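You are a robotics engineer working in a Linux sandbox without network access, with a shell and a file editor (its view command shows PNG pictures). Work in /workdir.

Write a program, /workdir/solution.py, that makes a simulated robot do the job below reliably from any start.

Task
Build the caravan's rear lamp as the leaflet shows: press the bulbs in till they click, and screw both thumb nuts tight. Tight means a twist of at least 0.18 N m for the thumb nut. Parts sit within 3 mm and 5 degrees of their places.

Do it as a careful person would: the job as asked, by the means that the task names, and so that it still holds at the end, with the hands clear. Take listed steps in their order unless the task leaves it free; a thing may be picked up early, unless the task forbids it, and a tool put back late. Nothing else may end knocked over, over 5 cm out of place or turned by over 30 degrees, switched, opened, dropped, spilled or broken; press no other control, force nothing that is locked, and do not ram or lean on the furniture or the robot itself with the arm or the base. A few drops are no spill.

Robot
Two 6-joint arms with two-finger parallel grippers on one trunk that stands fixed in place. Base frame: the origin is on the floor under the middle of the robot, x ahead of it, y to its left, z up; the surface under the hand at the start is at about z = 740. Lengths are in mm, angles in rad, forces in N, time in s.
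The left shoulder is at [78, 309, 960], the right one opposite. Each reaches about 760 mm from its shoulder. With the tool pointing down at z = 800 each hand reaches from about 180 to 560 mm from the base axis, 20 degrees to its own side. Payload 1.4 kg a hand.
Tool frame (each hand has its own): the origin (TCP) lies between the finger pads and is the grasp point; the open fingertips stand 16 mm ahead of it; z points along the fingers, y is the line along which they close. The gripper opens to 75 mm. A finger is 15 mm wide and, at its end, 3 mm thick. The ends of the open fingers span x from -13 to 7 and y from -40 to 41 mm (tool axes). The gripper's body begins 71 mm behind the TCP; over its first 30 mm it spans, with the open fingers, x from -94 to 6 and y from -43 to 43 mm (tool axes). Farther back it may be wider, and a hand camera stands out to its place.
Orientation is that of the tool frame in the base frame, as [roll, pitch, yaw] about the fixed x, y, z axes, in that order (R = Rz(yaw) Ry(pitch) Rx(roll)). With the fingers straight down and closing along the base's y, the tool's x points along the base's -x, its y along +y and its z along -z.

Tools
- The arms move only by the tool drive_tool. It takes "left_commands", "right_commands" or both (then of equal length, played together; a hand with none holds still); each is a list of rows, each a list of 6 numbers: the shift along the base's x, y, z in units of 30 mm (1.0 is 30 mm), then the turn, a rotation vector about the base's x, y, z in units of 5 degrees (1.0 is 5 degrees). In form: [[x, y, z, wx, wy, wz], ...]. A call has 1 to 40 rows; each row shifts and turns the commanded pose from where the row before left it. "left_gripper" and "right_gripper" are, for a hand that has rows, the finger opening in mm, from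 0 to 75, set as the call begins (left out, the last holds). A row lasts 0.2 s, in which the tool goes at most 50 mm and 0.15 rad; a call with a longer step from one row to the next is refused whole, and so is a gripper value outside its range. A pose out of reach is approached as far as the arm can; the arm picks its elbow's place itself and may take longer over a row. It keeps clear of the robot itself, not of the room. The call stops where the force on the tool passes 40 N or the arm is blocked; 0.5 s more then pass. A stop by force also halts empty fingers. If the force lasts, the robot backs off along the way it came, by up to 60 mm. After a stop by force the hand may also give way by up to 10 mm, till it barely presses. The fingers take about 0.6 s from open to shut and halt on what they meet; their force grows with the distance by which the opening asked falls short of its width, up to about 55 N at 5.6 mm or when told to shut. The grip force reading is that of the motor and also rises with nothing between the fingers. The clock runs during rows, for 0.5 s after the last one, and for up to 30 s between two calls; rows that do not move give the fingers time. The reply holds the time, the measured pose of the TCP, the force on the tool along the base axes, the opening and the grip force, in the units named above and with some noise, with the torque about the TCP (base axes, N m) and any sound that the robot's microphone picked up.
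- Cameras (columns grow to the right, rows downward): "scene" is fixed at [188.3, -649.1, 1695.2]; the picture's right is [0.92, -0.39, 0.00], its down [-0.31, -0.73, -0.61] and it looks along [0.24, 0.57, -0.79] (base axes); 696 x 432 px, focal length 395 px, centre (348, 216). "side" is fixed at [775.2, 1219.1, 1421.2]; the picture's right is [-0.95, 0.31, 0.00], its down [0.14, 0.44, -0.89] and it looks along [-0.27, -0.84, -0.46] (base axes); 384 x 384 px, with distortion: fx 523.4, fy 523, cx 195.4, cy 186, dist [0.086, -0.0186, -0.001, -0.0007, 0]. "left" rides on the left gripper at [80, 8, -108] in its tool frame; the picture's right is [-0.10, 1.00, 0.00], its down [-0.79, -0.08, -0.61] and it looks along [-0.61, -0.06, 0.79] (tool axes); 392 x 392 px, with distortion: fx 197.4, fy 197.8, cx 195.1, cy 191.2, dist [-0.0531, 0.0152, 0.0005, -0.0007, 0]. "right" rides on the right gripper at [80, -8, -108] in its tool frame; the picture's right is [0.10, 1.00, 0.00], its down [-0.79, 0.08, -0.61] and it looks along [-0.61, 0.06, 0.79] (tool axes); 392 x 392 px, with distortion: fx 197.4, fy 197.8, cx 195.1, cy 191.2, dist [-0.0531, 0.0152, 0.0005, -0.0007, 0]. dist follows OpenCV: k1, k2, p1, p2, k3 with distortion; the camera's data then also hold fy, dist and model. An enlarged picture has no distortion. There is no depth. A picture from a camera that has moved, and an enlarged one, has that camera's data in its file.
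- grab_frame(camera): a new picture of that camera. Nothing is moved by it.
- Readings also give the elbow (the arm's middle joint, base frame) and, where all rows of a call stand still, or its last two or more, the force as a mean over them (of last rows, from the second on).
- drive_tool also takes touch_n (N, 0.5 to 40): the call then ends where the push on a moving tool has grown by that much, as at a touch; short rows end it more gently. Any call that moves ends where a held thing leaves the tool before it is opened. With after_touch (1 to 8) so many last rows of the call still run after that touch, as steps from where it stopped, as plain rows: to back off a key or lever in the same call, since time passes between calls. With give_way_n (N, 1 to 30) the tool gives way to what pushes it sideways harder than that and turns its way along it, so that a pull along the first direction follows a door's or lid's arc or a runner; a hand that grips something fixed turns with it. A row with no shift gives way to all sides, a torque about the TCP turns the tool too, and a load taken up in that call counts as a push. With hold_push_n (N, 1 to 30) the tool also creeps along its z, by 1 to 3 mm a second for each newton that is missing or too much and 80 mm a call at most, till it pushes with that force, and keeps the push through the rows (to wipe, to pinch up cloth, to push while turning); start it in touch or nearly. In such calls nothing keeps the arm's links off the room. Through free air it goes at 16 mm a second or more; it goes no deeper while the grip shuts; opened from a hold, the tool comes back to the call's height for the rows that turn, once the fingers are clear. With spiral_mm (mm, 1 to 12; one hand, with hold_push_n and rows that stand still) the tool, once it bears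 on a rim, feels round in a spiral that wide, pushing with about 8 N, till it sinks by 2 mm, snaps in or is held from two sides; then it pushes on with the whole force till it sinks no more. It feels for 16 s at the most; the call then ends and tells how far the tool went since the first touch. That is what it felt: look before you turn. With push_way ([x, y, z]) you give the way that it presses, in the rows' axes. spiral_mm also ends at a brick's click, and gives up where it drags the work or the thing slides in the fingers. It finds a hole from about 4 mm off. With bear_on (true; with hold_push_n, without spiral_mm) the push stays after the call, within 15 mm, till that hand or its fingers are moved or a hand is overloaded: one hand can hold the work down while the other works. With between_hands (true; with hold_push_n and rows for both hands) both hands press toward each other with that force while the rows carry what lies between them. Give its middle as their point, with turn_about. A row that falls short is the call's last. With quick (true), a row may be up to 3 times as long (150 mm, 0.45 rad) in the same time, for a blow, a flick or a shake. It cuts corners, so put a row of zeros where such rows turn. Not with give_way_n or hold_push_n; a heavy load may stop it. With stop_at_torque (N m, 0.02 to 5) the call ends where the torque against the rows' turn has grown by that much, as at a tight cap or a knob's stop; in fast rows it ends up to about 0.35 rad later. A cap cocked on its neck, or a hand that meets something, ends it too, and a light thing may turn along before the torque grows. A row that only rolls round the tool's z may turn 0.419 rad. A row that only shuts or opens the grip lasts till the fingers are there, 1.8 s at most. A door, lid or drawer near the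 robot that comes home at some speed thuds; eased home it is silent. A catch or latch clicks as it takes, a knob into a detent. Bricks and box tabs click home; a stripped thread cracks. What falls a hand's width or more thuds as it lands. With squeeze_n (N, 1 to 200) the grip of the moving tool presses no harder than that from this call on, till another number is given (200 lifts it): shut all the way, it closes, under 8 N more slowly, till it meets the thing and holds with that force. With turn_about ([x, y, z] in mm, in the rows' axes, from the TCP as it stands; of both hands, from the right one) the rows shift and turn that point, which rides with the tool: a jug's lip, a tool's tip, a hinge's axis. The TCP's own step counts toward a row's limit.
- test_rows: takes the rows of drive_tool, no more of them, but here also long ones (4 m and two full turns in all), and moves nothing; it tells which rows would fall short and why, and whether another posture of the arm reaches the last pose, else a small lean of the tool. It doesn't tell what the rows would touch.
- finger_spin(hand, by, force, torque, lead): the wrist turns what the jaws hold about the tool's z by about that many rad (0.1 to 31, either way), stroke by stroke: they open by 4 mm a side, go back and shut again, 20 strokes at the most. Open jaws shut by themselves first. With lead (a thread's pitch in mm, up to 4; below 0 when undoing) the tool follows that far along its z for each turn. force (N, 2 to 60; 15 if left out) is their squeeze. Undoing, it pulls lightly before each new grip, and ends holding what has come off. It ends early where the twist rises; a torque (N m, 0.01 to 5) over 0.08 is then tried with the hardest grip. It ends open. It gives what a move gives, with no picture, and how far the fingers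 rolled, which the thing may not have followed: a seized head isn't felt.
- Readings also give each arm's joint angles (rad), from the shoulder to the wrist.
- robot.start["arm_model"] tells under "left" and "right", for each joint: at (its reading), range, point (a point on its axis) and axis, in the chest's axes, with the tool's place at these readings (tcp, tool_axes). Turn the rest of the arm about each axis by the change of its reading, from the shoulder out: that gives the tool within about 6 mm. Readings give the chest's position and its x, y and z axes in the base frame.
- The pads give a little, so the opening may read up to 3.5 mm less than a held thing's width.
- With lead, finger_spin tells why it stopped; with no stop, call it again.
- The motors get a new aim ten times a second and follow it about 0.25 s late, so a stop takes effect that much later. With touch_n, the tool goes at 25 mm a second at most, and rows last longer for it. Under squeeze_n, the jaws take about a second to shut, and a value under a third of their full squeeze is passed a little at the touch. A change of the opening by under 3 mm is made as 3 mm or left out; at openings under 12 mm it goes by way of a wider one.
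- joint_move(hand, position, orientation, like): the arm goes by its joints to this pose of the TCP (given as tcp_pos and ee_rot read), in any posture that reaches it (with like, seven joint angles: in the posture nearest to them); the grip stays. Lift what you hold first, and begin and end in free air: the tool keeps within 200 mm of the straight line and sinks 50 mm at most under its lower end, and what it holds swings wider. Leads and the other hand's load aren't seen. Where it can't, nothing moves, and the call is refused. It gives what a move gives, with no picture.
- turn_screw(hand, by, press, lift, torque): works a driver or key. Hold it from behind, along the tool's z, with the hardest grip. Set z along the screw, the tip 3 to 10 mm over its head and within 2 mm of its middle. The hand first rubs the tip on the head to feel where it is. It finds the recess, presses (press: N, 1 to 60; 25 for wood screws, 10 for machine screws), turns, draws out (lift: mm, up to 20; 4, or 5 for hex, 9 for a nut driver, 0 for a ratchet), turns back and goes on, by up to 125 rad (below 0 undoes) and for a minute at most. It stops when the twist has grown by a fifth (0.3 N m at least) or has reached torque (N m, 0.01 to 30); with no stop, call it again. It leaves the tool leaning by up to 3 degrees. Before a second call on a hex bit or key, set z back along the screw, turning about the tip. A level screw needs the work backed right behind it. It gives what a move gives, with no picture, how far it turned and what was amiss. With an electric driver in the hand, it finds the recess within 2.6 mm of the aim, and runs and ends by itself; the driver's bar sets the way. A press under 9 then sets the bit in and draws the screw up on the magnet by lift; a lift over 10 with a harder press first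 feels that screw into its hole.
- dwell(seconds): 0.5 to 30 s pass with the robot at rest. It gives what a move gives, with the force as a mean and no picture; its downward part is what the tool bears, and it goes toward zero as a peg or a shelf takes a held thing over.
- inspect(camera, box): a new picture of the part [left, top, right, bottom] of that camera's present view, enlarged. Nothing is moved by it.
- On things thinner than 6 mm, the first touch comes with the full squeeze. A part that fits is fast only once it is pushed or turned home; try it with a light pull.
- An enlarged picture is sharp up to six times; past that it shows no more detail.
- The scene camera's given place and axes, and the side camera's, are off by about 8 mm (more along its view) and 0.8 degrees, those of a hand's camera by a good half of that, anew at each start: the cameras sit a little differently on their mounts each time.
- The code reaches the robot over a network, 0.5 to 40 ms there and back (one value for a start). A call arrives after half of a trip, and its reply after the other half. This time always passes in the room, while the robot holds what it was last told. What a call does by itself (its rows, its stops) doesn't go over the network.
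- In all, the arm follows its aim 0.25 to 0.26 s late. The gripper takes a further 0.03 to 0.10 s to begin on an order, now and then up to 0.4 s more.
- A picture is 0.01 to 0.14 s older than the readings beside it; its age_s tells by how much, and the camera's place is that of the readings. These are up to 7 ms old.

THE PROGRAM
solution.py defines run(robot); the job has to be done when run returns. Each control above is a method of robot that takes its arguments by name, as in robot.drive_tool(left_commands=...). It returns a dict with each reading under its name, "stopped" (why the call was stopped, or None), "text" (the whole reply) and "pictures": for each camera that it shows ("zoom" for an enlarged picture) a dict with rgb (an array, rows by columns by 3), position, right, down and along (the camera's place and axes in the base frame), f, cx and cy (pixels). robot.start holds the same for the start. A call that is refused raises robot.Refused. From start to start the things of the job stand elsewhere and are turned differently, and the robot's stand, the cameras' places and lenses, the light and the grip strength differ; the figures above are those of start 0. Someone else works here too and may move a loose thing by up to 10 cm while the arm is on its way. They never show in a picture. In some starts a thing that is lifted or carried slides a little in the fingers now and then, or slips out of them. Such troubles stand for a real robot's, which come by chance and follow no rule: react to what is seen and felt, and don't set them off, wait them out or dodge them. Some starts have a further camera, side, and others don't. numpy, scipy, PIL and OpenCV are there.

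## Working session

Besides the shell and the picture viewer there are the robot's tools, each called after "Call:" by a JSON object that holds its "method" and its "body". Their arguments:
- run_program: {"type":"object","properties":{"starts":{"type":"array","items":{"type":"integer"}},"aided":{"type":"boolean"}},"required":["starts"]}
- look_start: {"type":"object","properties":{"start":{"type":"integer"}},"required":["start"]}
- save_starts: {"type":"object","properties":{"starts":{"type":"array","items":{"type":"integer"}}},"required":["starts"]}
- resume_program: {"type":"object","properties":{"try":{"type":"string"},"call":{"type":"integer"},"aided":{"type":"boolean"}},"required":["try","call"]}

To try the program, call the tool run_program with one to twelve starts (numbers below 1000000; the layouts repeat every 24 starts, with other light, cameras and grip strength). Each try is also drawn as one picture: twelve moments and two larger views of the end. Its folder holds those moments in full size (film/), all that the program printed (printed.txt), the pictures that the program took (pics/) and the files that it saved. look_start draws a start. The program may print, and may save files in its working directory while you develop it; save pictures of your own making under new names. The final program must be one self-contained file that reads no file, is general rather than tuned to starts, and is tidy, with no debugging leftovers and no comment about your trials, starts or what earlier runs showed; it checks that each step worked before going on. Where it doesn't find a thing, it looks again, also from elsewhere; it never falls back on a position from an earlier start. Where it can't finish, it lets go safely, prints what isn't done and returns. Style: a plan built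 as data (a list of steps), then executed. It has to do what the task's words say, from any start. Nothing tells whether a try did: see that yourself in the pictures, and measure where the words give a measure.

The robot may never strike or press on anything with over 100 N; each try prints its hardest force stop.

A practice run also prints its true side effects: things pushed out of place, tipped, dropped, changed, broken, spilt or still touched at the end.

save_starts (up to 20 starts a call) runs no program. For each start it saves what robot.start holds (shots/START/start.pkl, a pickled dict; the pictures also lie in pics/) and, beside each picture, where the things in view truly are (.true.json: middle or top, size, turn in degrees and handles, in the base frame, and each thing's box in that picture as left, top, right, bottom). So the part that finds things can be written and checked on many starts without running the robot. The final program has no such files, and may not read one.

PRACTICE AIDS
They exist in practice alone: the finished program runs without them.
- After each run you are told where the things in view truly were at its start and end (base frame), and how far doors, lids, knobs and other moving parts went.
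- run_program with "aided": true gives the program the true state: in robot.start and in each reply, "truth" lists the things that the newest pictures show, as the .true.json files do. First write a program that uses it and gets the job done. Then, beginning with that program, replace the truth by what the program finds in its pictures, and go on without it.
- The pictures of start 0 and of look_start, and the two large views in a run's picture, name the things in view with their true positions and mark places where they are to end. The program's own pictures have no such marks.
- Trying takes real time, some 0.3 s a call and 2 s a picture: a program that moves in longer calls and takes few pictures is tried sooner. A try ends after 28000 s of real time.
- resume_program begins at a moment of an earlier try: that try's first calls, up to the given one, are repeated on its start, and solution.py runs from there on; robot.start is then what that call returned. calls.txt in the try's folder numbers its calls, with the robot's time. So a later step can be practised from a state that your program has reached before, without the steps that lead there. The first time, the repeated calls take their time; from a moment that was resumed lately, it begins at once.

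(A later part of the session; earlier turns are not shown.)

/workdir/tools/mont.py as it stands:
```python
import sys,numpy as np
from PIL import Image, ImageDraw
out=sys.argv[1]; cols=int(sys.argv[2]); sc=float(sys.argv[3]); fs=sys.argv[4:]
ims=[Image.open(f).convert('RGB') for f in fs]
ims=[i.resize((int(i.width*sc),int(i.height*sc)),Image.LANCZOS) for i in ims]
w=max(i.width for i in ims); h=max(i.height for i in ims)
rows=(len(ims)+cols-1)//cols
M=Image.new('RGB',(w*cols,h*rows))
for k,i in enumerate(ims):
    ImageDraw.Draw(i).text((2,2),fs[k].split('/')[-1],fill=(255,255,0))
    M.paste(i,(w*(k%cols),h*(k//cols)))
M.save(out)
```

```bash
cd /workdir/runs/009_start0 && grep -v travel log.txt | cut -c1-260 | tail -n +23; grep -A8 hold_push calls.log | head -24 | cut -c1-300
```

```text
#113 169s lamp left 0.97 782 [-0.3 -0.2  0.3]
#117 173s lamp left 0.97 861 [ 0.  -0.1 -0.8]
#118 178s CHECKPOINT cal
#167 221s survey []
#167 221s CHECKPOINT survey
#167 221s move 2.23 left -0.00
#169 242s settle 0 [-1.4 -1.8 -3.6]
#171 242s look reflector 0.87 86 [1.6 1.4 0. ]
#174 247s settle 0 [ 1.  -0.6  4.3]
#175 249s settle 1 [ 1.7 -0.3  1.8]
#176 252s settle 2 [-1.9  0.4 -1.8]
#177 254s gripped 45.10 20.50 [0.2 0.9 0.5]
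#180 256s load reflector 0.87 69 [-0.2 -1.2  0. ] [ 0.1 -0.   0.1]
#182 260s load reflector 0.48 69 [-0.   1.3  0. ] [0.3 0.1 0.2]
#183 262s settle 0 [-1.1  0.6 -1.9]
#185 266s settle 0 [ 1.  -0.6  1.3]
#188 266s lamp left 0.92 591 [ 0.2  0.4 -0.7]
#189 269s settle 0 [ 0.   0.1 -0. ]
#190 288s felt [ 1.3  0.3 -2.8] time_s: 288.0 ["left joints allow a turn about the tool's z of: [1.047, -3.142]", 'the left tool went since the first touch: [-0.3, -0.2, -0.5]', 'chest position: [-0.2, -0.2, 960.0]', 'chest axes: [[1.0, 0.0, 0.0002], [0.0, 1.0
#193 292s CHECKPOINT 93.00
#193 292s move 1.86 left -28.00
#195 299s settle 0 [ -3.5   1.1 -28.6]
#197 300s look reflector 0.87 70 [-0.1  0.6 -0. ]
#200 304s settle 0 [-0.5  1.1 -1.2]
#201 307s settle 1 [-0.9 -0.3 -2.8]
#202 309s settle 2 [-0.7 -0.8 -1.6]
#203 311s gripped 45.10 26.70 [ 1.6 -0.1  0.5]
#206 314s load reflector 0.92 58 [-0.2 -0.3  0.2] [ 0.3 -0.2 -0. ]
#208 318s load reflector 0.80 59 [ 0.  -0.5 -0.1] [-0.2  0.2 -0. ]
#209 321s settle 0 [2.3 1.2 2.7]
#211 324s settle 0 [ 0.1 -1.3  1.2]
#214 325s lamp left 0.95 465 [-0.5 -1.1 -0.5]
#215 344s felt [-0.  -1.6 -0.8] time_s: 344.5 ["left joints allow a turn about the tool's z of: [1.047, -3.142]", 'the left tool went since the first touch: [0.0, -0.1, 0.1]', 'chest position: [-0.2, 0.0, 960.0]', 'chest axes: [[1.0, 0.0, 0.0002], [0.0, 1.0, -
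#216 345s STOPPED stopped in row 1 (left hand): the force on the tool passed its limit at 40 N (the readings are from after the stop); the commanded pose is now the measured one
#218 348s CHECKPOINT 31.00
#218 348s move 2.09 right -12.00
#221 360s settle 0 [-2.8 -1.5 -2.6]
#223 360s look reflector 0.83 82 [ 0.3 -1.5 -0. ]
#226 365s settle 0 [2.1 0.6 1.4]
#227 367s settle 1 [ 0.4  0.3 -0. ]
#228 369s gripped 44.90 20.90 [ 0.1  0.2 -0. ]
#231 371s load reflector 0.83 64 [ 0.4 -0.3 -0.1] [ 0.3 -0.2  0.4]
#233 376s load reflector 0.47 63 [-0.2  0.8  0.1] [ 0.  -0.1  0.2]
#234 378s settle 0 [-1.4 -2.6 -4.5]
#236 382s settle 0 [1.8 0.9 2.9]
#237 384s settle 1 [-0.1  0.5 -1. ]
#240 385s lamp right 0.93 557 [ 0.2  0.3 -0.1]
#241 404s felt [ 0.  -0.3 -1.3] time_s: 404.2 ['the right tool went since the first touch: [0.1, -0.2, -0.1]', 'chest position: [-0.2, -0.1, 960.0]', 'chest axes: [[1.0, 0.0, 0.0002], [0.0, 1.0, 0.0], [-0.0002, 0.0, 1.0]]', 'stops so far: 1, the hardest at 40 
#244 408s CHECKPOINT -31.00
#244 408s move 2.17 right -4.00
#246 418s settle 0 [ -7.    2.2 -34.1]
#248 419s look reflector 0.82 83 [ 2.   2.8 -0. ]
#251 423s settle 0 [ 2.4 -2.3  2.1]
#252 425s settle 1 [ 0.6  0.2 -0.4]
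#253 427s gripped 45.10 26.50 [-0.6  0.1 -2.6]
#256 429s load reflector 0.94 69 [-0.5 -1.4  0.1] [-1.2 -0.1 -0.7]
#258 437s load reflector 0.41 69 [-0. -1. -0.] [-0.3 -0.1 -0.7]
#259 440s settle 0 [-0.5 -0.9  0.2]
#261 443s settle 0 [-1.   0.6 -0.7]
#264 444s lamp right 0.93 542 [-0.1  0.  -0.4]
#265 446s settle 0 [-1.1  0.  -0.2]
#266 449s settle 1 [2.8 2.  3.9]
#267 451s settle 2 [-1.9 -0.7 -2.2]
#268 454s settle 3 [-0.7 -0.4 -1.5]
#269 456s settle 4 [ 0.5  0.5 -1.3]
#270 475s felt [ 1.5 -1.9  0.1] time_s: 474.9 ['the right tool went since the first touch: [-0.1, -0.5, -0.2]', 'chest position: [-0.1, -0.1, 960.0]', 'chest axes: [[1.0, 0.0, 0.0002], [0.0, 1.0, 0.0], [-0.0002, 0.0, 1.0]]', 'stops so far: 1, the hardest at 40
#273 478s CHECKPOINT -93.00
#190 drive_tool {'left_commands': 5, 'hold_push_n': 8, 'push_way': [-0.00898898944903632, -0.004711960870419337, -0.9999484964204111], 'spiral_mm': 4}
left joints allow a turn about the tool's z of: [1.047, -3.142]
the left tool went since the first touch: [-0.3, -0.2, -0.5]
#191 drive_tool {'left_commands': 2, 'left_gripper': 60.0}
left joints allow a turn about the tool's z of: [1.047, -3.142]
#192 drive_tool {'left_commands': 4}
left joints allow a turn about the tool's z of: [1.047, -3.142]
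#193 drive_tool {'left_commands': 3}
left joints allow a turn about the tool's z of: [1.047, -3.142]
--
#215 drive_tool {'left_commands': 5, 'hold_push_n': 8, 'push_way': [-0.009140496032906007, -0.004885684454139477, -0.9999462892674221], 'spiral_mm': 4}
left joints allow a turn about the tool's z of: [1.047, -3.142]
the left tool went since the first touch: [0.0, -0.1, 0.1]
#216 drive_tool {'left_commands': 2, 'left_gripper': 60.0}
left joints allow a turn about the tool's z of: [1.047, -3.142]
stops so far: 1, the hardest at 40 N
stopped in row 1 (left hand): the force on the tool passed its limit at 40 N (the readings are from after the stop); the commanded pose is now the measured one
#217 drive_tool {'left_commands': 4}
left joints allow a turn about the tool's z of: [1.047, -3.142]
--
#241 drive_tool {'right_commands': 5, 'hold_push_n': 8, 'push_way': [-0.022715863145156837, 0.00046493262580203686, -0.9997418533797733], 'spiral_mm': 4}
right joints allow a turn about the tool's z of: [3.316, -0.873]
the right tool went since the first touch: [0.1, -0.2, -0.1]
stops so far: 1, the hardest at 40 N
```

```bash
cd /workdir/runs/009_start0 && ls film o | tr '\n' ' ' | cut -c1-900; python /workdir/tools/mont.py /tmp/a.png 5 0.8 o/0180_load.png o/0182_load.png o/0188_lamp.png o/0233_load.png o/0240_lamp.png o/0248_look.png o/0256_load.png o/0258_load.png o/0264_lamp.png; sed -n '/^#24[2-6]/,+2p' calls.log | cut -c1-200 | grep -v 'stops so'
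```

```text
film: 00_0s.png 01_23s.png 02_53s.png 03_84s.png 04_106s.png 05_140s.png 06_178s.png 07_211s.png 08_288s.png 09_345s.png 10_427s.png 11_478s.png  o: 0009_lamp.png 0014_lamp.png 0019_lamp.png 0023_lamp.png 0027_lamp.png 0031_lamp.png 0035_lamp.png 0040_lamp.png 0044_lamp.png 0049_lamp.png 0054_lamp.png 0059_lamp.png 0067_lamp.png 0072_lamp.png 0077_lamp.png 0082_lamp.png 0086_lamp.png 0090_lamp.png 0095_lamp.png 0100_lamp.png 0105_lamp.png 0109_lamp.png 0113_lamp.png 0117_lamp.png 0171_look.png 0180_load.png 0182_load.png 0188_lamp.png 0197_look.png 0206_load.png 0208_load.png 0214_lamp.png 0223_look.png 0231_load.png 0233_load.png 0240_lamp.png 0248_look.png 0256_load.png 0258_load.png 0264_lamp.png 
#242 drive_tool {'right_commands': 2, 'right_gripper': 60.0}
right joints allow a turn about the tool's z of: [3.316, -0.873]
#243 drive_tool {'right_commands': 3}
right joints allow a turn about the tool's z of: [3.316, -0.873]
#244 drive_tool {'right_commands': 3}
right joints allow a turn about the tool's z of: [0.698, -0.873]
#245 drive_tool {'right_commands': 36, 'right_gripper': 64.0}
right joints allow a turn about the tool's z of: [0.873, -0.873]
#246 drive_tool {'right_commands': 9}
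right joints allow a turn about the tool's z of: [0.873, -0.873]
```

View /tmp/a.png

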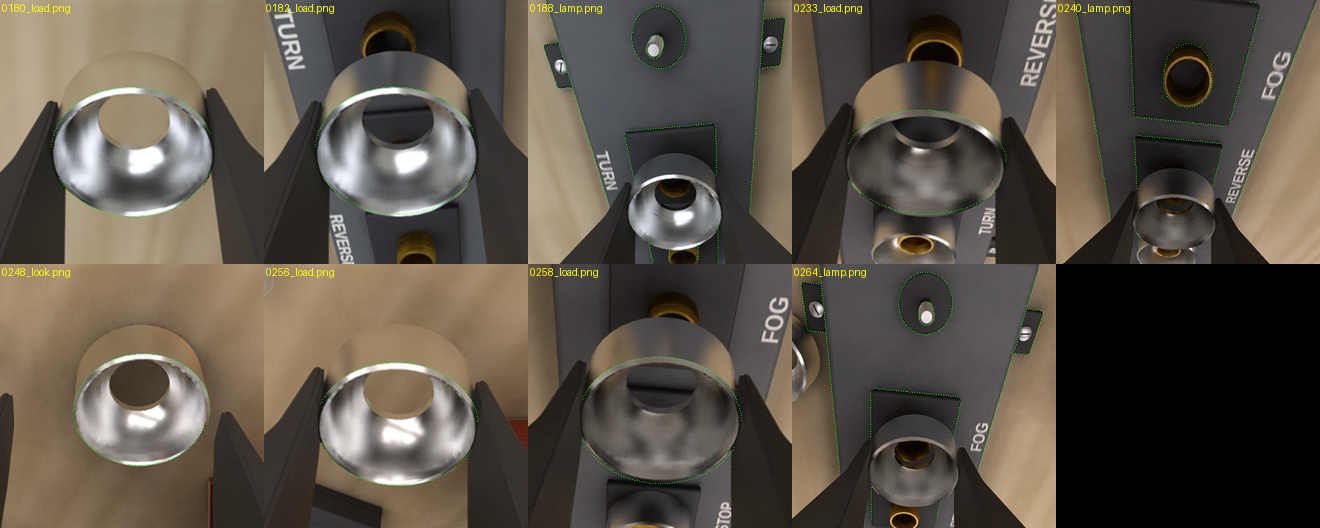

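```bash
cd /workdir && wc -l src/*.py dev/*.py && cat src/a_geometry.py src/d_arm.py
```

```text
   127 src/a_geometry.py
   224 src/b_vision.py
    26 src/c_shapes.py
   208 src/d_arm.py
    61 src/e_room.py
    58 src/f_kit.py
   143 src/g_finding.py
   114 src/h_grasps.py
   175 src/i_bench.py
    74 src/j_hands.py
    32 dev/ba.py
     2 dev/build.py
  1210 dev/built.py
    31 dev/dims.py
    96 dev/edge0.py
    43 dev/harness.py
    88 dev/job0.py
    71 dev/kin.py
    27 dev/load.py
  2810 total
import functools
import itertools
from dataclasses import dataclass, field

import cv2
import numpy as np
from numpy.linalg import inv, norm
from scipy.spatial import ConvexHull

# ---------------------------------------------------------------- geometry

TABLE = 740.0
DEG = np.pi / 180
UP = np.array([0.0, 0.0, 1.0])
RANDOM = np.random.default_rng(1)


class Trouble(Exception):
    """A step did not work; the message says what was seen or felt."""


def turn(axis, angle):
    """Rotations about axis 0, 1 or 2, for one angle or an array of them."""
    c, s = np.cos(angle), np.sin(angle)
    i, j = (axis + 1) % 3, (axis + 2) % 3
    R = np.zeros(np.shape(angle) + (3, 3))
    R[..., axis, axis] = 1
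    R[..., i, i], R[..., j, j], R[..., j, i], R[..., i, j] = c, c, s, -s
    return R


def pose(p=(0, 0, 0), R=np.eye(3)):
    p = np.asarray(p, float)
    T = np.zeros(np.broadcast_shapes(p.shape[:-1], R.shape[:-2]) + (4, 4))
    T[..., :3, :3], T[..., :3, 3], T[..., 3, 3] = R, p, 1
    return T


def exp(x):
    """The pose of a six-vector: rotation vector, then shift."""
    return pose(x[3:], cv2.Rodrigues(np.array(x[:3], float))[0])


def log(T):
    R = T[:3, :3]
    v = np.array([R[2, 1] - R[1, 2], R[0, 2] - R[2, 0], R[1, 0] - R[0, 1]]) / 2
    angle = np.arctan2(norm(v), (np.trace(R) - 1) / 2)
    return np.r_[v / np.sinc(angle / np.pi), T[:3, 3]]


def moved(T, X):
    """Points X as placed by the pose T, or by each of several poses."""
    X = np.asarray(X, float)
    if X.ndim == 1:
        return T[..., :3, :3] @ X + T[..., :3, 3]
    return X @ np.swapaxes(T[..., :3, :3], -1, -2) + T[..., None, :3, 3]


def raised(T, dz):
    return pose([0, 0, dz]) @ T


def on_table(x, y, yaw=0.0):
    return pose([x, y, TABLE], turn(2, yaw))


def yaw_of(T):
    return np.arctan2(T[1, 0], T[0, 0])


def leaning(heading, lean):
    """Fingers down and closing level, tipped toward the heading by lean; the camera trails."""
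    return turn(2, heading) @ turn(1, np.pi - np.asarray(lean))


def between(A, B, share):
    """The pose that share of the way from A to B, on a straight line."""
    return A @ exp(log(inv(A) @ B) * share)


def slopes(f, x, step=1e-4):
    y = f(x)
    return np.array([(f(x + step * e) - y) / step for e in np.eye(len(x))]).T


# Joints are counted alike for both arms: waist, shoulder, elbow, pitch, side, roll.
SIDE = {"right": 1, "left": -1}
HUB, UPPER, FORE, WRIST, CRANK = 20.0, 264.0, 252.25, 74.0, 0.2402
TCP = np.array([44.0, 0.0, 166.3])
LOW = np.array([-2.4, -1.2, 0.40, -1.50, -1.45, -2.02])
HIGH = np.array([2.4, 1.95, 2.95, 1.50, 1.45, 2.02])


def waist(hand):
    return np.array([60.0, -300.0 * SIDE[hand], 960.0])


def forward(hand, q):
    q = np.moveaxis(np.asarray(q), -1, 0)
    angles = q[1], q[1] + q[2] - CRANK, q[1] + q[2] + q[3]
    r = HUB + sum(n * np.sin(a) for n, a in zip((UPPER, FORE, WRIST), angles))
    z = sum(n * np.cos(a) for n, a in zip((UPPER, FORE, WRIST), angles))
    R = turn(2, q[0]) @ turn(1, angles[2]) @ turn(0, q[4]) @ turn(2, q[5])
    return pose(waist(hand) + np.stack([r * np.cos(q[0]), r * np.sin(q[0]), z], -1) + R @ TCP, R)


def inverse(hand, T):
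    """Joint angles for tool poses; out of reach, the elbow comes out beyond straight."""
    W = T[..., :3, 3] - T[..., :3, :3] @ TCP - waist(hand)
    swing = np.arctan2(W[..., 1], W[..., 0])
    M = turn(2, -swing) @ T[..., :3, :3]
    pitch = np.arctan2(M[..., 0, 2], M[..., 2, 2]) % (2 * np.pi)
    r = np.hypot(W[..., 0], W[..., 1]) - HUB - WRIST * np.sin(pitch)
    z = W[..., 2] - WRIST * np.cos(pitch)
    bend = np.arccos(np.clip((r * r + z * z - UPPER ** 2 - FORE ** 2) / (2 * UPPER * FORE), -1, 1))
    shoulder = np.arctan2(r, z) - np.arctan2(FORE * np.sin(bend), UPPER + FORE * np.cos(bend))
    return np.stack([swing, shoulder, bend + CRANK, pitch - shoulder - bend - CRANK,
                     -np.arcsin(M[..., 1, 2]), np.arctan2(M[..., 1, 0], M[..., 1, 1])], -1)


def jacobian(hand, q):
    """Turn (base axes) and shift of the TCP for each joint's motion."""
    T = forward(hand, q)
    J = slopes(lambda a: log(inv(T) @ forward(hand, a)), q)
    return np.vstack([T[:3, :3] @ J[:3], T[:3, :3] @ J[3:]])


# ---------------------------------------------------------------- the arms

STICK = np.array([5, 15, -15, 12, 8, 8]) * 1e-3     # lag at which a joint breaks free (rad)
ENCODER = np.array([0.7, 0.6, 0.6, 1.2, 1.2, 0.8]) * 1e-3


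def camera_of(picture):
    u, _, vt = np.linalg.svd(np.array([picture["right"], picture["down"], picture["along"]], float).T)
    return pose(picture["position"], u @ vt)


def reading_of(reply, hand):
    roll, pitch, yaw = reply[hand + "_ee_rot"]
    return pose(reply[hand + "_tcp_pos"], turn(2, yaw) @ turn(1, pitch) @ turn(0, roll))


def weight_torque(q):
    """Roughly what the arm's own weight puts on shoulder, elbow and pitch (N m)."""
    q = np.moveaxis(np.asarray(q), -1, 0)
    pitch = 1.7 * np.sin(q[1] + q[2] + q[3])
    elbow = pitch + 5.1 * np.sin(q[1] + q[2] - CRANK)
    return np.stack([elbow + 8.5 * np.sin(q[1]), elbow, pitch], -1)


class Arm:
    """One arm. Poses are true ones; Calibration finds its errors: zeros, camera, sag, play and footing."""

    DOUBT = np.r_[np.array([1.5, 1, 1.2, 3, 2.5, 5]) * DEG, [0.45 * DEG] * 3, 4, 4, 7,
                  np.array([0.02, 0.04, 0.1, 0.04, 0.5, 0.8, 0.1]) * DEG, 3, 3, 2]
    USUAL = np.r_[np.zeros(12), np.array([0.05, 0.02, 0.33, 0.09]) * DEG, np.zeros(6)]

    def __init__(self, robot, hand, errors):
        self.robot, self.hand, self.errors = robot, hand, errors
        self.reply = robot.start
        self.command = reading_of(self.reply, hand)
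        self.mount = inv(self.command) @ camera_of(robot.start["pictures"][hand])
        self.frame = View(robot.start["pictures"][hand])
        self.play, self.rested = 0.0, None
        self.load, self.hold = None, None      # the thing in the fingers, and its pose in the tool's frame

    def value(self, name):
        return self.reply[f"{self.hand}_{name}"]

    def motors(self):
        return inverse(self.hand, reading_of(self.reply, self.hand))

    def offsets(self, q, errors=None):
        e = self.errors if errors is None else errors
        sag = weight_torque(q) * e[12:15]
        return e[:6] + np.concatenate([np.full_like(sag[..., :1], -e[15] * self.play), sag, 0 * sag[..., :2]], -1)

    def tool(self, q=None, errors=None):
        q = self.motors() if q is None else q
        return self.footing(errors) @ forward(self.hand, q + self.offsets(q, errors))

    def footing(self, errors=None):
        hub = pose(waist(self.hand))
        return hub @ exp((self.errors if errors is None else errors)[16:22]) @ inv(hub)

    def lens(self, errors=None):
        """The camera in the tool's frame."""
        return self.mount @ exp((self.errors if errors is None else errors)[6:12])

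    def joints(self, T):
        """Motor angles that bring the tool to T."""
        q = inverse(self.hand, inv(self.footing()) @ T)
        return q - self.offsets(q - self.offsets(q))

    def slack(self, T):
        """How far the joints stay from their ends at T (rad); below zero it is out of reach."""
        q = self.joints(T)
        return np.minimum(q - LOW, HIGH - q).min(-1)

    def take(self, reply):
        before = self.motors()[0]
        self.reply = reply
        self.play = np.clip(self.play + (self.motors()[0] - before) / 0.003, -1, 1)
        return reply

    def play_rows(self, poses, grip=None, **options):
        """Lead the commanded pose through these poses, one a row. Returns why it stopped, or None."""
        for first in range(0, len(poses), 40):
            rows = []
            for T in poses[first:first + 40]:
                twist = log(pose(R=T[:3, :3] @ self.command[:3, :3].T))[:3]
                rows.append([*((T[:3, 3] - self.command[:3, 3]) / 30).tolist(), *(twist / (5 * DEG)).tolist()])
                self.command = T
            call = {self.hand + "_commands": rows, **options}
            if grip is not None:
                call[self.hand + "_gripper"] = float(np.clip(grip, 0, 75))
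            if self.take(self.robot.drive_tool(**call))["stopped"]:
                self.command = reading_of(self.reply, self.hand)
                return self.reply["stopped"]
        return None

    def sweep(self, waypoints, step=40.0, **options):
        """Go through these motor angles, evenly in the joints."""
        path, a = [], inverse(self.hand, self.command)
        for b in waypoints:
            fine = forward(self.hand, np.linspace(a, b, 21))
            pace = max(np.max(abs(log(inv(A) @ B)) / ([0.085] * 3 + [step * 0.7] * 3)) for A, B in zip(fine, fine[1:]))
            path += list(np.linspace(a, b, int(20 * pace) + 2)[1:])
            a = b
        return self.play_rows(list(forward(self.hand, np.array(path))), **options)

    def shake(self, q):
        """Swing the command about q ever less, so that sticking joints come to rest near it."""
        swing = np.array([1.5 * (1 - i / 8) * (-1) ** i for i in range(9)])
        return self.play_rows(list(forward(self.hand, q + swing[:, None] * STICK)))

    def line(self, T, step=15.0, **options):
        """Take the tool straight to T."""
        A, B = self.command, forward(self.hand, self.joints(T))
        way = log(inv(A) @ B)
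        n = int(max(norm(way[:3]) / 0.1, norm(way[3:]) / step)) + 1
        return self.play_rows([between(A, B, (i + 1) / n) for i in range(n)], **options)

    def settle(self, T, within=1.0, tries=4, point=(0, 0, 0)):
        """Bring a point of the tool this near to where T puts it. Returns how far off it stays."""
        for attempt in range(tries):
            self.shake(self.joints(T))
            self.command = between(self.command, reading_of(self.reply, self.hand), 0.6 if attempt else 1.0)
            miss = norm((moved(self.tool(), point) - moved(T, point)) * [1, 1, 0.6])
            note("settle", attempt, (moved(self.tool(), point) - moved(T, point)))
            if miss < within:
                break
        return miss

    def above(self, T, height):
        """T raised, and drawn in toward the arm as far as reach demands."""
        inward = (waist(self.hand) - T[:3, 3]) * [1, 1, 0]
        options = pose(np.outer(np.arange(0, 100, 4), inward / norm(inward)) + height * UP) @ T
        return options[np.minimum(self.slack(options), 0.08).argmax()]

    def grip(self, opening, **options):
        return self.play_rows([self.command] * 2, opening, **options)

    def rest(self):
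        """Let the arm come to a stand, unless it has just done so."""
        if self.rested is not self.reply:
            self.play_rows([self.command])
            self.rested = self.reply

    def press(self, force, rows=5, **options):
        """Creep straight down until the tool bears with this force."""
        down = (self.footing()[:3, :3].T @ -UP).tolist()
        self.play_rows([self.command] * rows, hold_push_n=force, push_way=down, **options)
        self.command = reading_of(self.reply, self.hand)

    def camera(self):
        return self.tool() @ self.lens()

    def picture(self, box=None, finest=np.inf):
        box = [0, 0, *self.frame.size] if box is None else box
        reply = self.robot.inspect(camera=self.hand, box=[int(v) for v in box])
        return View(reply["pictures"]["zoom"], finest)

    def close_up(self, X, margin=15):
        """An enlarged picture round the points X, given in the camera's frame."""
        X = np.c_[X[:, :2], np.maximum(X[:, 2], 20)]
        p, size = self.frame.pixels(X), self.frame.size
        pad = margin * self.frame.f / X[:, 2].min()
        low, high = np.clip(p.min(0) - pad, 0, size), np.clip(p.max(0) + pad, 0, size)
        side = int(np.clip((high - low).max(), 66, size.min()))
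        corner = np.clip((low + high - side) // 2, 0, size - side)
        return self.picture([*corner, *(corner + side)], 3 * X[:, 2].mean())

    def screens(self):
        """The gripper as it stands before its own camera."""
        return placed(gripper(self.value("opening")), inv(self.lens()))


class Calibration:
    """A Kalman filter over the lamp's place and both arms' errors, fed by pictures of the lamp."""

    def __init__(self, robot):
        n = len(Arm.DOUBT)
        self.state = np.r_[0, 0, 0, Arm.USUAL, Arm.USUAL]
        self.cover = np.diag(np.r_[100, 100, 0.3, Arm.DOUBT, Arm.DOUBT] ** 2)
        self.slices = {hand: slice(3 + i * n, 3 + (i + 1) * n) for i, hand in enumerate(SIDE)}
        self.arms = {hand: Arm(robot, hand, self.state[part]) for hand, part in self.slices.items()}

    def lamp(self):
        return on_table(*self.state[:3])

    def expect(self, arm, state, q):
        errors = state[self.slices[arm.hand]]
        return inv(arm.tool(q, errors) @ arm.lens(errors)) @ on_table(*state[:3])

    def linear(self, arm, state):
        """The lamp as expected in the arm's camera, its slopes by the state, and the readings' scatter."""
        q = arm.motors()
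        T = self.expect(arm, state, q)
        H = slopes(lambda s: log(inv(T) @ self.expect(arm, s, q)), state)
        G = slopes(lambda a: log(inv(T) @ self.expect(arm, state, a)), q) * ENCODER
        return T, H, G @ G.T + spread(0.02, 0.02, 0.1, 0.1)

    def learn(self, arm, seen, info):
        """Take in the lamp's pose as seen by the arm's camera."""
        state = self.state.copy()
        for _ in range(3):
            T, H, scatter = self.linear(arm, state)
            gain = self.cover @ H.T @ inv(H @ self.cover @ H.T + scatter + inv(info + 1e-6 * np.eye(6)))
            state = self.state + gain @ (log(inv(T) @ seen) + H @ (state - self.state))
        self.state[:] = state
        self.cover = self.cover - gain @ H @ self.cover
```

```bash
cd /workdir && cat src/c_shapes.py src/e_room.py src/f_kit.py src/h_grasps.py
```

```text
# ---------------------------------------------------------------- the kit and the gripper

SOCKETS = (93.0, 31.0, -31.0, -93.0)     # along the lamp, from its left end
STUDS = (160.0, -160.0)
DECK, PAD_TOP, SOCKET_TOP, STUD_TOP = 20.0, 24.3, 38.0, 50.0

LAMP = [block(95.7, 363.6, (0, 19.3), rounding=3.2, cue="slate", weight=0.4)]
for y in SOCKETS:
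    LAMP += [block(49.9, 49.9, (19.6, PAD_TOP), (0, y), rounding=1.5, cue="dark"),
             drum(18.8, (25, 37.8), (0, y), rounding=0.75, cue="brass", weight=0.7)]
for y in STUDS:
    LAMP += [drum(24, (DECK, 23), (0, y), cue="dark"), drum(5.8, (36, STUD_TOP), (0, y), cue="light", weight=0.5)]
    LAMP += [block(15.7, 21.4, (0, 3), (x, y * 15 / 16), cue="dark", weight=0.4) for x in (-53.8, 53.8)]

GRIPPER_BODY = Solid(list(itertools.product((-94, 9), (-70, 70), (-60, -110))))


def gripper(opening):
    """Bodies that cover the gripper in its own camera's view, in the tool's frame."""
    tip = [(x, y, 17.5) for x in (-13, 5) for y in (-1, 4)]
    shank = [(x, y, -22) for x in (-25, 8) for y in (-1, 10)]
    root = [(x, y, z) for x, z in ((9, -42), (9, -70), (-90, -70)) for y in (-1, 31)]
    return [GRIPPER_BODY] + [Solid([(x, s * (opening / 2 + y), z) for x, y, z in piece])
                             for s in (-1, 1) for piece in (tip + shank, shank + root)]


# ---------------------------------------------------------------- room to move


def skin(solids, step):
    """Points about a step apart all over these bodies."""
    corners, filling = [], []
    for solid in solids:
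        hull = ConvexHull(solid.points)
        corners.append(solid.points[hull.vertices])
        for triangle in solid.points[hull.simplices]:
            n = int(2 * norm(triangle - np.roll(triangle, 1, 0), axis=1).max() / step) + 1
            filling.append(np.array([(i, j, n - i - j) for i in range(n + 1) for j in range(n + 1 - i)]) @ triangle / n)
    kept = np.zeros((0, 3))
    for points, gap in ((np.vstack(corners), min(step / 2, 4)), (np.vstack(filling), step)):
        for p in points:
            if not (norm(kept - p, axis=1) < gap).any():
                kept = np.vstack([kept, p])
    return kept


def lump(dx, dy, z, at=(0, 0), corner=0.0):
    """An upright box with round corners, as an obstacle: middle, half sizes, corner radius."""
    return np.array([*at, (z[0] + z[1]) / 2]), np.array([dx, dy, z[1] - z[0]]) / 2, corner


def distance(X, middle, half, corner):
    q = abs(X - middle) - half + [corner, corner, 0]
    x, y, z = q[..., 0], q[..., 1], q[..., 2]
    flat = np.hypot(np.maximum(x, 0), np.maximum(y, 0)) + np.minimum(np.maximum(x, y), 0) - corner
    return np.hypot(np.maximum(flat, 0), np.maximum(z, 0)) + np.minimum(np.maximum(flat, z), 0)


def clearance(poses, points, things, enough=40.0):
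    """For each pose, how far the points that ride on it stay from the things."""
    X = moved(poses, points)
    gap = np.full(len(poses), enough)
    low, high = X.min(1), X.max(1)
    for thing in things:
        for middle, half, corner in thing.kind.lumps:
            centre, reach = moved(thing.T, middle), abs(thing.T[:3, :3]) @ half + enough
            near = ((low < centre + reach) & (high > centre - reach)).all(1)
            if near.any():
                gap[near] = np.minimum(gap[near], distance(moved(inv(thing.T), X[near]), middle, half, corner).min(1))
    return gap


def headroom(poses, points):
    return moved(poses, points)[..., 2].min(-1) - TABLE


FINGER = skin([Solid([(x, y, z) for z, xs, thick in ((16, (-10, 5), 3), (-22, (-23, 7), 9)) for x in xs for y in (0, thick)])], 8)
KNUCKLE = skin([Solid([(x, y, z) for z, xs, thick in ((-22, (-23, 7), 9), (-70, (-88, 7), 14)) for x in xs for y in (0, thick)])], 16)
PALM = skin([block(100, 86, (-101, -71), (-44, 0)), drum(70, (-190, -101), (-44, 0))], 25)
EYE = skin([block(26, 26, (-121, -95), (80, 0)), block(70, 8, (-116, -108), (30, 0))], 14)


def hand_points(hand, opening):
    finger = np.vstack([FINGER, KNUCKLE]) + [0, opening / 2, 0]
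    return np.vstack([finger, finger * [1, -1, 1], PALM, EYE + [0, -8 * SIDE[hand], 0]])


# ---------------------------------------------------------------- the kit


@dataclass(eq=False)
class Kind:
    name: str
    number: int
    shape: list          # what the cameras see
    lumps: list          # what the hands keep clear of
    tint: str            # its colour against the table
    level: float         # the height at which that colour is sought
    period: float        # the turn about the vertical after which it looks much the same (degrees; 0: any)
    rest: np.ndarray = field(default_factory=pose)      # how it lies on the table


@dataclass(eq=False)
class Thing:
    kind: Kind
    T: np.ndarray
    fitted: bool = False


def lens_kind(colour, number, cue, tint):
    shape = [block(55.6, 55.6, (0, 57.6), rounding=2.6, cue=cue, glossy=True)]
    shape += [block(55, 4, (0, 3.8), (0, y), cue=cue) for y in (-29.8, 29.8)]
    return Kind(colour + " lens", number, shape, [lump(56, 56, (0, 58)), lump(56, 64, (0, 4))], tint, 32, 90)


BASE = Kind("lamp base", 1, LAMP, [lump(96, 364, (0, DECK)), lump(50, 236, (0, PAD_TOP))]
            + [lump(20, 20, (0, SOCKET_TOP), (0, y), 10) for y in SOCKETS]
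            + [lump(14, 14, (0, STUD_TOP), (0, y), 7) for y in STUDS], "dark", DECK, 180)
LEAFLET = Kind("leaflet", 1, [block(110, 420, (-1, 0), (55, 0), cue="grey"), block(225, 424, (-1, 4), (212, 0))],
               [lump(325, 420, (-150, 0), (162, 0))], "pale", 12, 360, pose(R=turn(1, -55 * DEG)))
FRAME = Kind("frame", 1, [block(258, 6.6, (0.2, 11.1), (0, y), cue="dark") for y in (-32.2, 32.2)]
             + [block(7.5, 70, (0.2, 11.1), (x, 0), cue="dark") for x in (-125.2, 125.2)]
             + [block(55, 35.5, (0, 11.2), (x, 0), cue="dark") for x in (-149.4, 149.4)],
             [lump(259, 72, (0, 12)), lump(356, 36, (0, 12))], "dark", 6, 180)
HOLDER = Kind("bulb holder", 1, [block(43.6, 135.5, (0, 15.6), cue="dark")], [lump(44, 136, (0, 16))], "dark", 8, 180)
ORANGE, RED = lens_kind("orange", 1, "red", "orange"), lens_kind("red", 2, "red", "red")
WHITE = lens_kind("white", 1, "grey", "pale")
LENS_BODY = [block(56, 56, (0, 58))]
REFLECTOR = Kind("reflector", 4, [drum(45.3, (22.2,), cue="grey"), drum(45, (0, 21))],
                 [lump(46, 46, (0, 22), corner=23)], "pale", 22, 0)
NUT = Kind("thumb nut", 2, [rings([(27.8, 5.4), (27.8, 14.9), (25.8, 16)], cue="warm"),
                            drum(17.4, (0, 5.4), cue="warm", weight=0.5), drum(6.9, (16,), cue="dark")],
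           [lump(28, 28, (0, 16), corner=14)], "brass", 11, 0)
GLASS = 33.5         # the middle of a bulb's glass, above its foot
BULB = Kind("bulb", 4, [rings([(15, 19.9), (24.5, 28.1), (24.9, GLASS), (24.2, 38.1), (13.5, 44.2), (8, 45.4)], cue="grey"),
                        drum(14.8, (0, 19.9), cue="grey")],
            [lump(25, 25, (21, 46), corner=12.5), lump(15, 15, (0, 21), corner=7.5)], "pale", 11, 360,
            pose([0, 0, 12.6], turn(1, 81 * DEG)) @ pose([0, 0, -GLASS]))
LOOSE = (LEAFLET, FRAME, HOLDER, RED, ORANGE, WHITE, REFLECTOR, NUT, BULB)
STAND = Thing(Kind("robot's stand", 1, [block(400, 1200, (0, 160))], [lump(400, 1200, (0, 160))], "dark", 0, 0),
              on_table(-40, 0))
UNSEEN = Thing(Kind("table before it is looked over", 1, [], [lump(2000, 2000, (0, 60)), lump(600, 2000, (0, 280), (1000, 0))],
                    "dark", 0, 0), on_table(0, 0))


# ---------------------------------------------------------------- choosing grasps


@dataclass(eq=False)
class Grip:
    """A family of tool poses in a part's frame, which differ in lean and in depth."""
    poses: np.ndarray
    cost: np.ndarray
    spins: np.ndarray    # turns of the part that leave the grip as it is
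    width: float
    opening: float
    squeeze: float
    fits: bool = True    # whether the part can be fitted to the lamp from this grip


def grip_on(middles, leans, depths, spins, width, opening, squeeze, fits=True, price=0.0):
    """Middles are poses whose y is the closing line; the part's middle lies depth beyond the TCP."""
    choices = list(itertools.product(middles, leans, depths))
    poses = [middle @ pose(R=leaning(0, lean * DEG)) @ pose([2, 0, -depth]) for middle, lean, depth in choices]
    cost = [price + abs(lean) / 150 + (depth - min(depths)) / 40 for _, lean, depth in choices]
    return Grip(np.array(poses), np.array(cost), pose(R=turn(2, np.array(spins) * DEG)), width, opening, squeeze, fits)


def middle(x=0.0, z=0.0, yaw=0.0):
    return pose([x, 0, z], turn(2, yaw * DEG))


ROUND, HALF = range(0, 360, 10), (0, 180)
LEANS = range(-20, 55, 4)
LENS_GRIPS = [grip_on([middle(0, 38, yaw) for yaw in (0, 90)], LEANS, (0,), HALF, 56, 75, 25)]
GRIPS = {
    REFLECTOR: [grip_on([middle(0, 12)], LEANS, (5, 8, 11), ROUND, 46, 64, 25)],
    NUT: [grip_on([middle(0, 11)], LEANS, (7, 10), ROUND, 28, 46, 30)],
    BULB: [grip_on([middle(0, GLASS)], range(-135, 136, 3), (6, 8, 10), ROUND, 25, 43, 30)],
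    FRAME: [grip_on([middle(x, 7) for x in (-40, -20, 0, 20, 40)], range(-12, 30, 4), (11,), HALF, 72, 75, 55),
            grip_on([middle(149.5, z, yaw) for yaw in (-90, 90) for z in (7, 9, 11)], LEANS, (12,), HALF, 57, 73, 55, fits=False)],
    RED: LENS_GRIPS, ORANGE: LENS_GRIPS, WHITE: LENS_GRIPS,
}
BAD = -9.0


def rate(arm, grip, T, things, lift):
    """For a part at T, the merit of each of the grip's poses at its best spin, and the poses so spun."""
    spun = grip.spins[:, None] @ grip.poses
    tools, merit = T @ spun, np.full(spun.shape[:2], BAD)
    slack = arm.slack(tools)
    able = (slack > 0.02) & (tools[..., 2, 2] < -0.4)
    able[able] = arm.slack(raised(tools[able], lift)) > 0
    points = hand_points(arm.hand, grip.opening)
    tips = points[:, 2] > -30
    able[able] = (headroom(tools[able], points[tips]) > 1.2) & (headroom(tools[able], points[~tips]) > 5)
    if able.any():
        room = np.minimum(clearance(tools[able], points, things, 20.0), headroom(tools[able], points[~tips]))
        merit[able] = np.where(room > 2.5, np.sqrt(abs(room) / 20) + np.sqrt(np.minimum(slack[able], 0.4) / 0.4), BAD)
    best = merit.argmax(0), np.arange(len(grip.poses))
    return merit[best] - grip.cost, spun[best]


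@dataclass
class Move:
    """Take a part by the tool pose take (in its frame) and set it down at place, where that pose is put."""
    merit: float
    arm: Arm
    grip: Grip
    take: np.ndarray
    put: np.ndarray
    place: np.ndarray


def ratings(arms, kind, T, things, lift=25):
    return {(arm, grip): rate(arm, grip, T, things, lift) for arm in arms for grip in GRIPS[kind]}


def best_move(here, there, place):
    moves = []
    for (arm, grip), (merit, puts) in there.items():
        both = np.minimum(here[arm, grip][0], merit) + 0.2 * (here[arm, grip][0] + merit)
        k = both.argmax()
        moves.append(Move(both[k], arm, grip, here[arm, grip][1][k], puts[k], place))
    return max(moves, key=lambda move: move.merit)


def free_places(kind, things, count):
    """Random places on the table with room for this kind of part."""
    n = 40 * count
    places = pose(np.c_[RANDOM.uniform(260, 620, n), RANDOM.uniform(-480, 480, n), np.full(n, TABLE)],
                  turn(2, RANDOM.uniform(0, 2 * np.pi, n))) @ kind.rest
    return places[clearance(places, outside(kind), things) > 22][:count]


@functools.cache
def outside(kind):
    return skin([block(2 * half[0], 2 * half[1], (at[2] - half[2], at[2] + half[2]), at[:2]) if not corner
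                 else drum(2 * corner, (at[2] - half[2], at[2] + half[2]), at[:2]) for at, half, corner in kind.lumps], 14)


def next_move(arms, thing, goal, things, lift):
    """The move to the goal, or else the first of two by way of a place on the table; None if there is neither."""
    others = [t for t in things if t is not thing]
    here = ratings(arms, thing.kind, thing.T, others)
    there = {key: value for key, value in ratings(arms, thing.kind, goal, others, lift).items() if key[1].fits}
    best = best_move(here, there, goal)
    most, ceiling = best.merit, min(best_move(here, here, None).merit, best_move(there, there, None).merit)
    for tried, place in enumerate(free_places(thing.kind, others, 200)):
        if ceiling < 0 or most > ceiling - (0.6 if tried < 40 else 1.2) and most > 0:
            break
        via = ratings(arms, thing.kind, place, others)
        first = best_move(here, via, place)
        merit = min(first.merit, best_move(via, there, goal).merit) - 0.3
        if merit > most:
            best, most = first, merit
    return best if most > -1 else None
```

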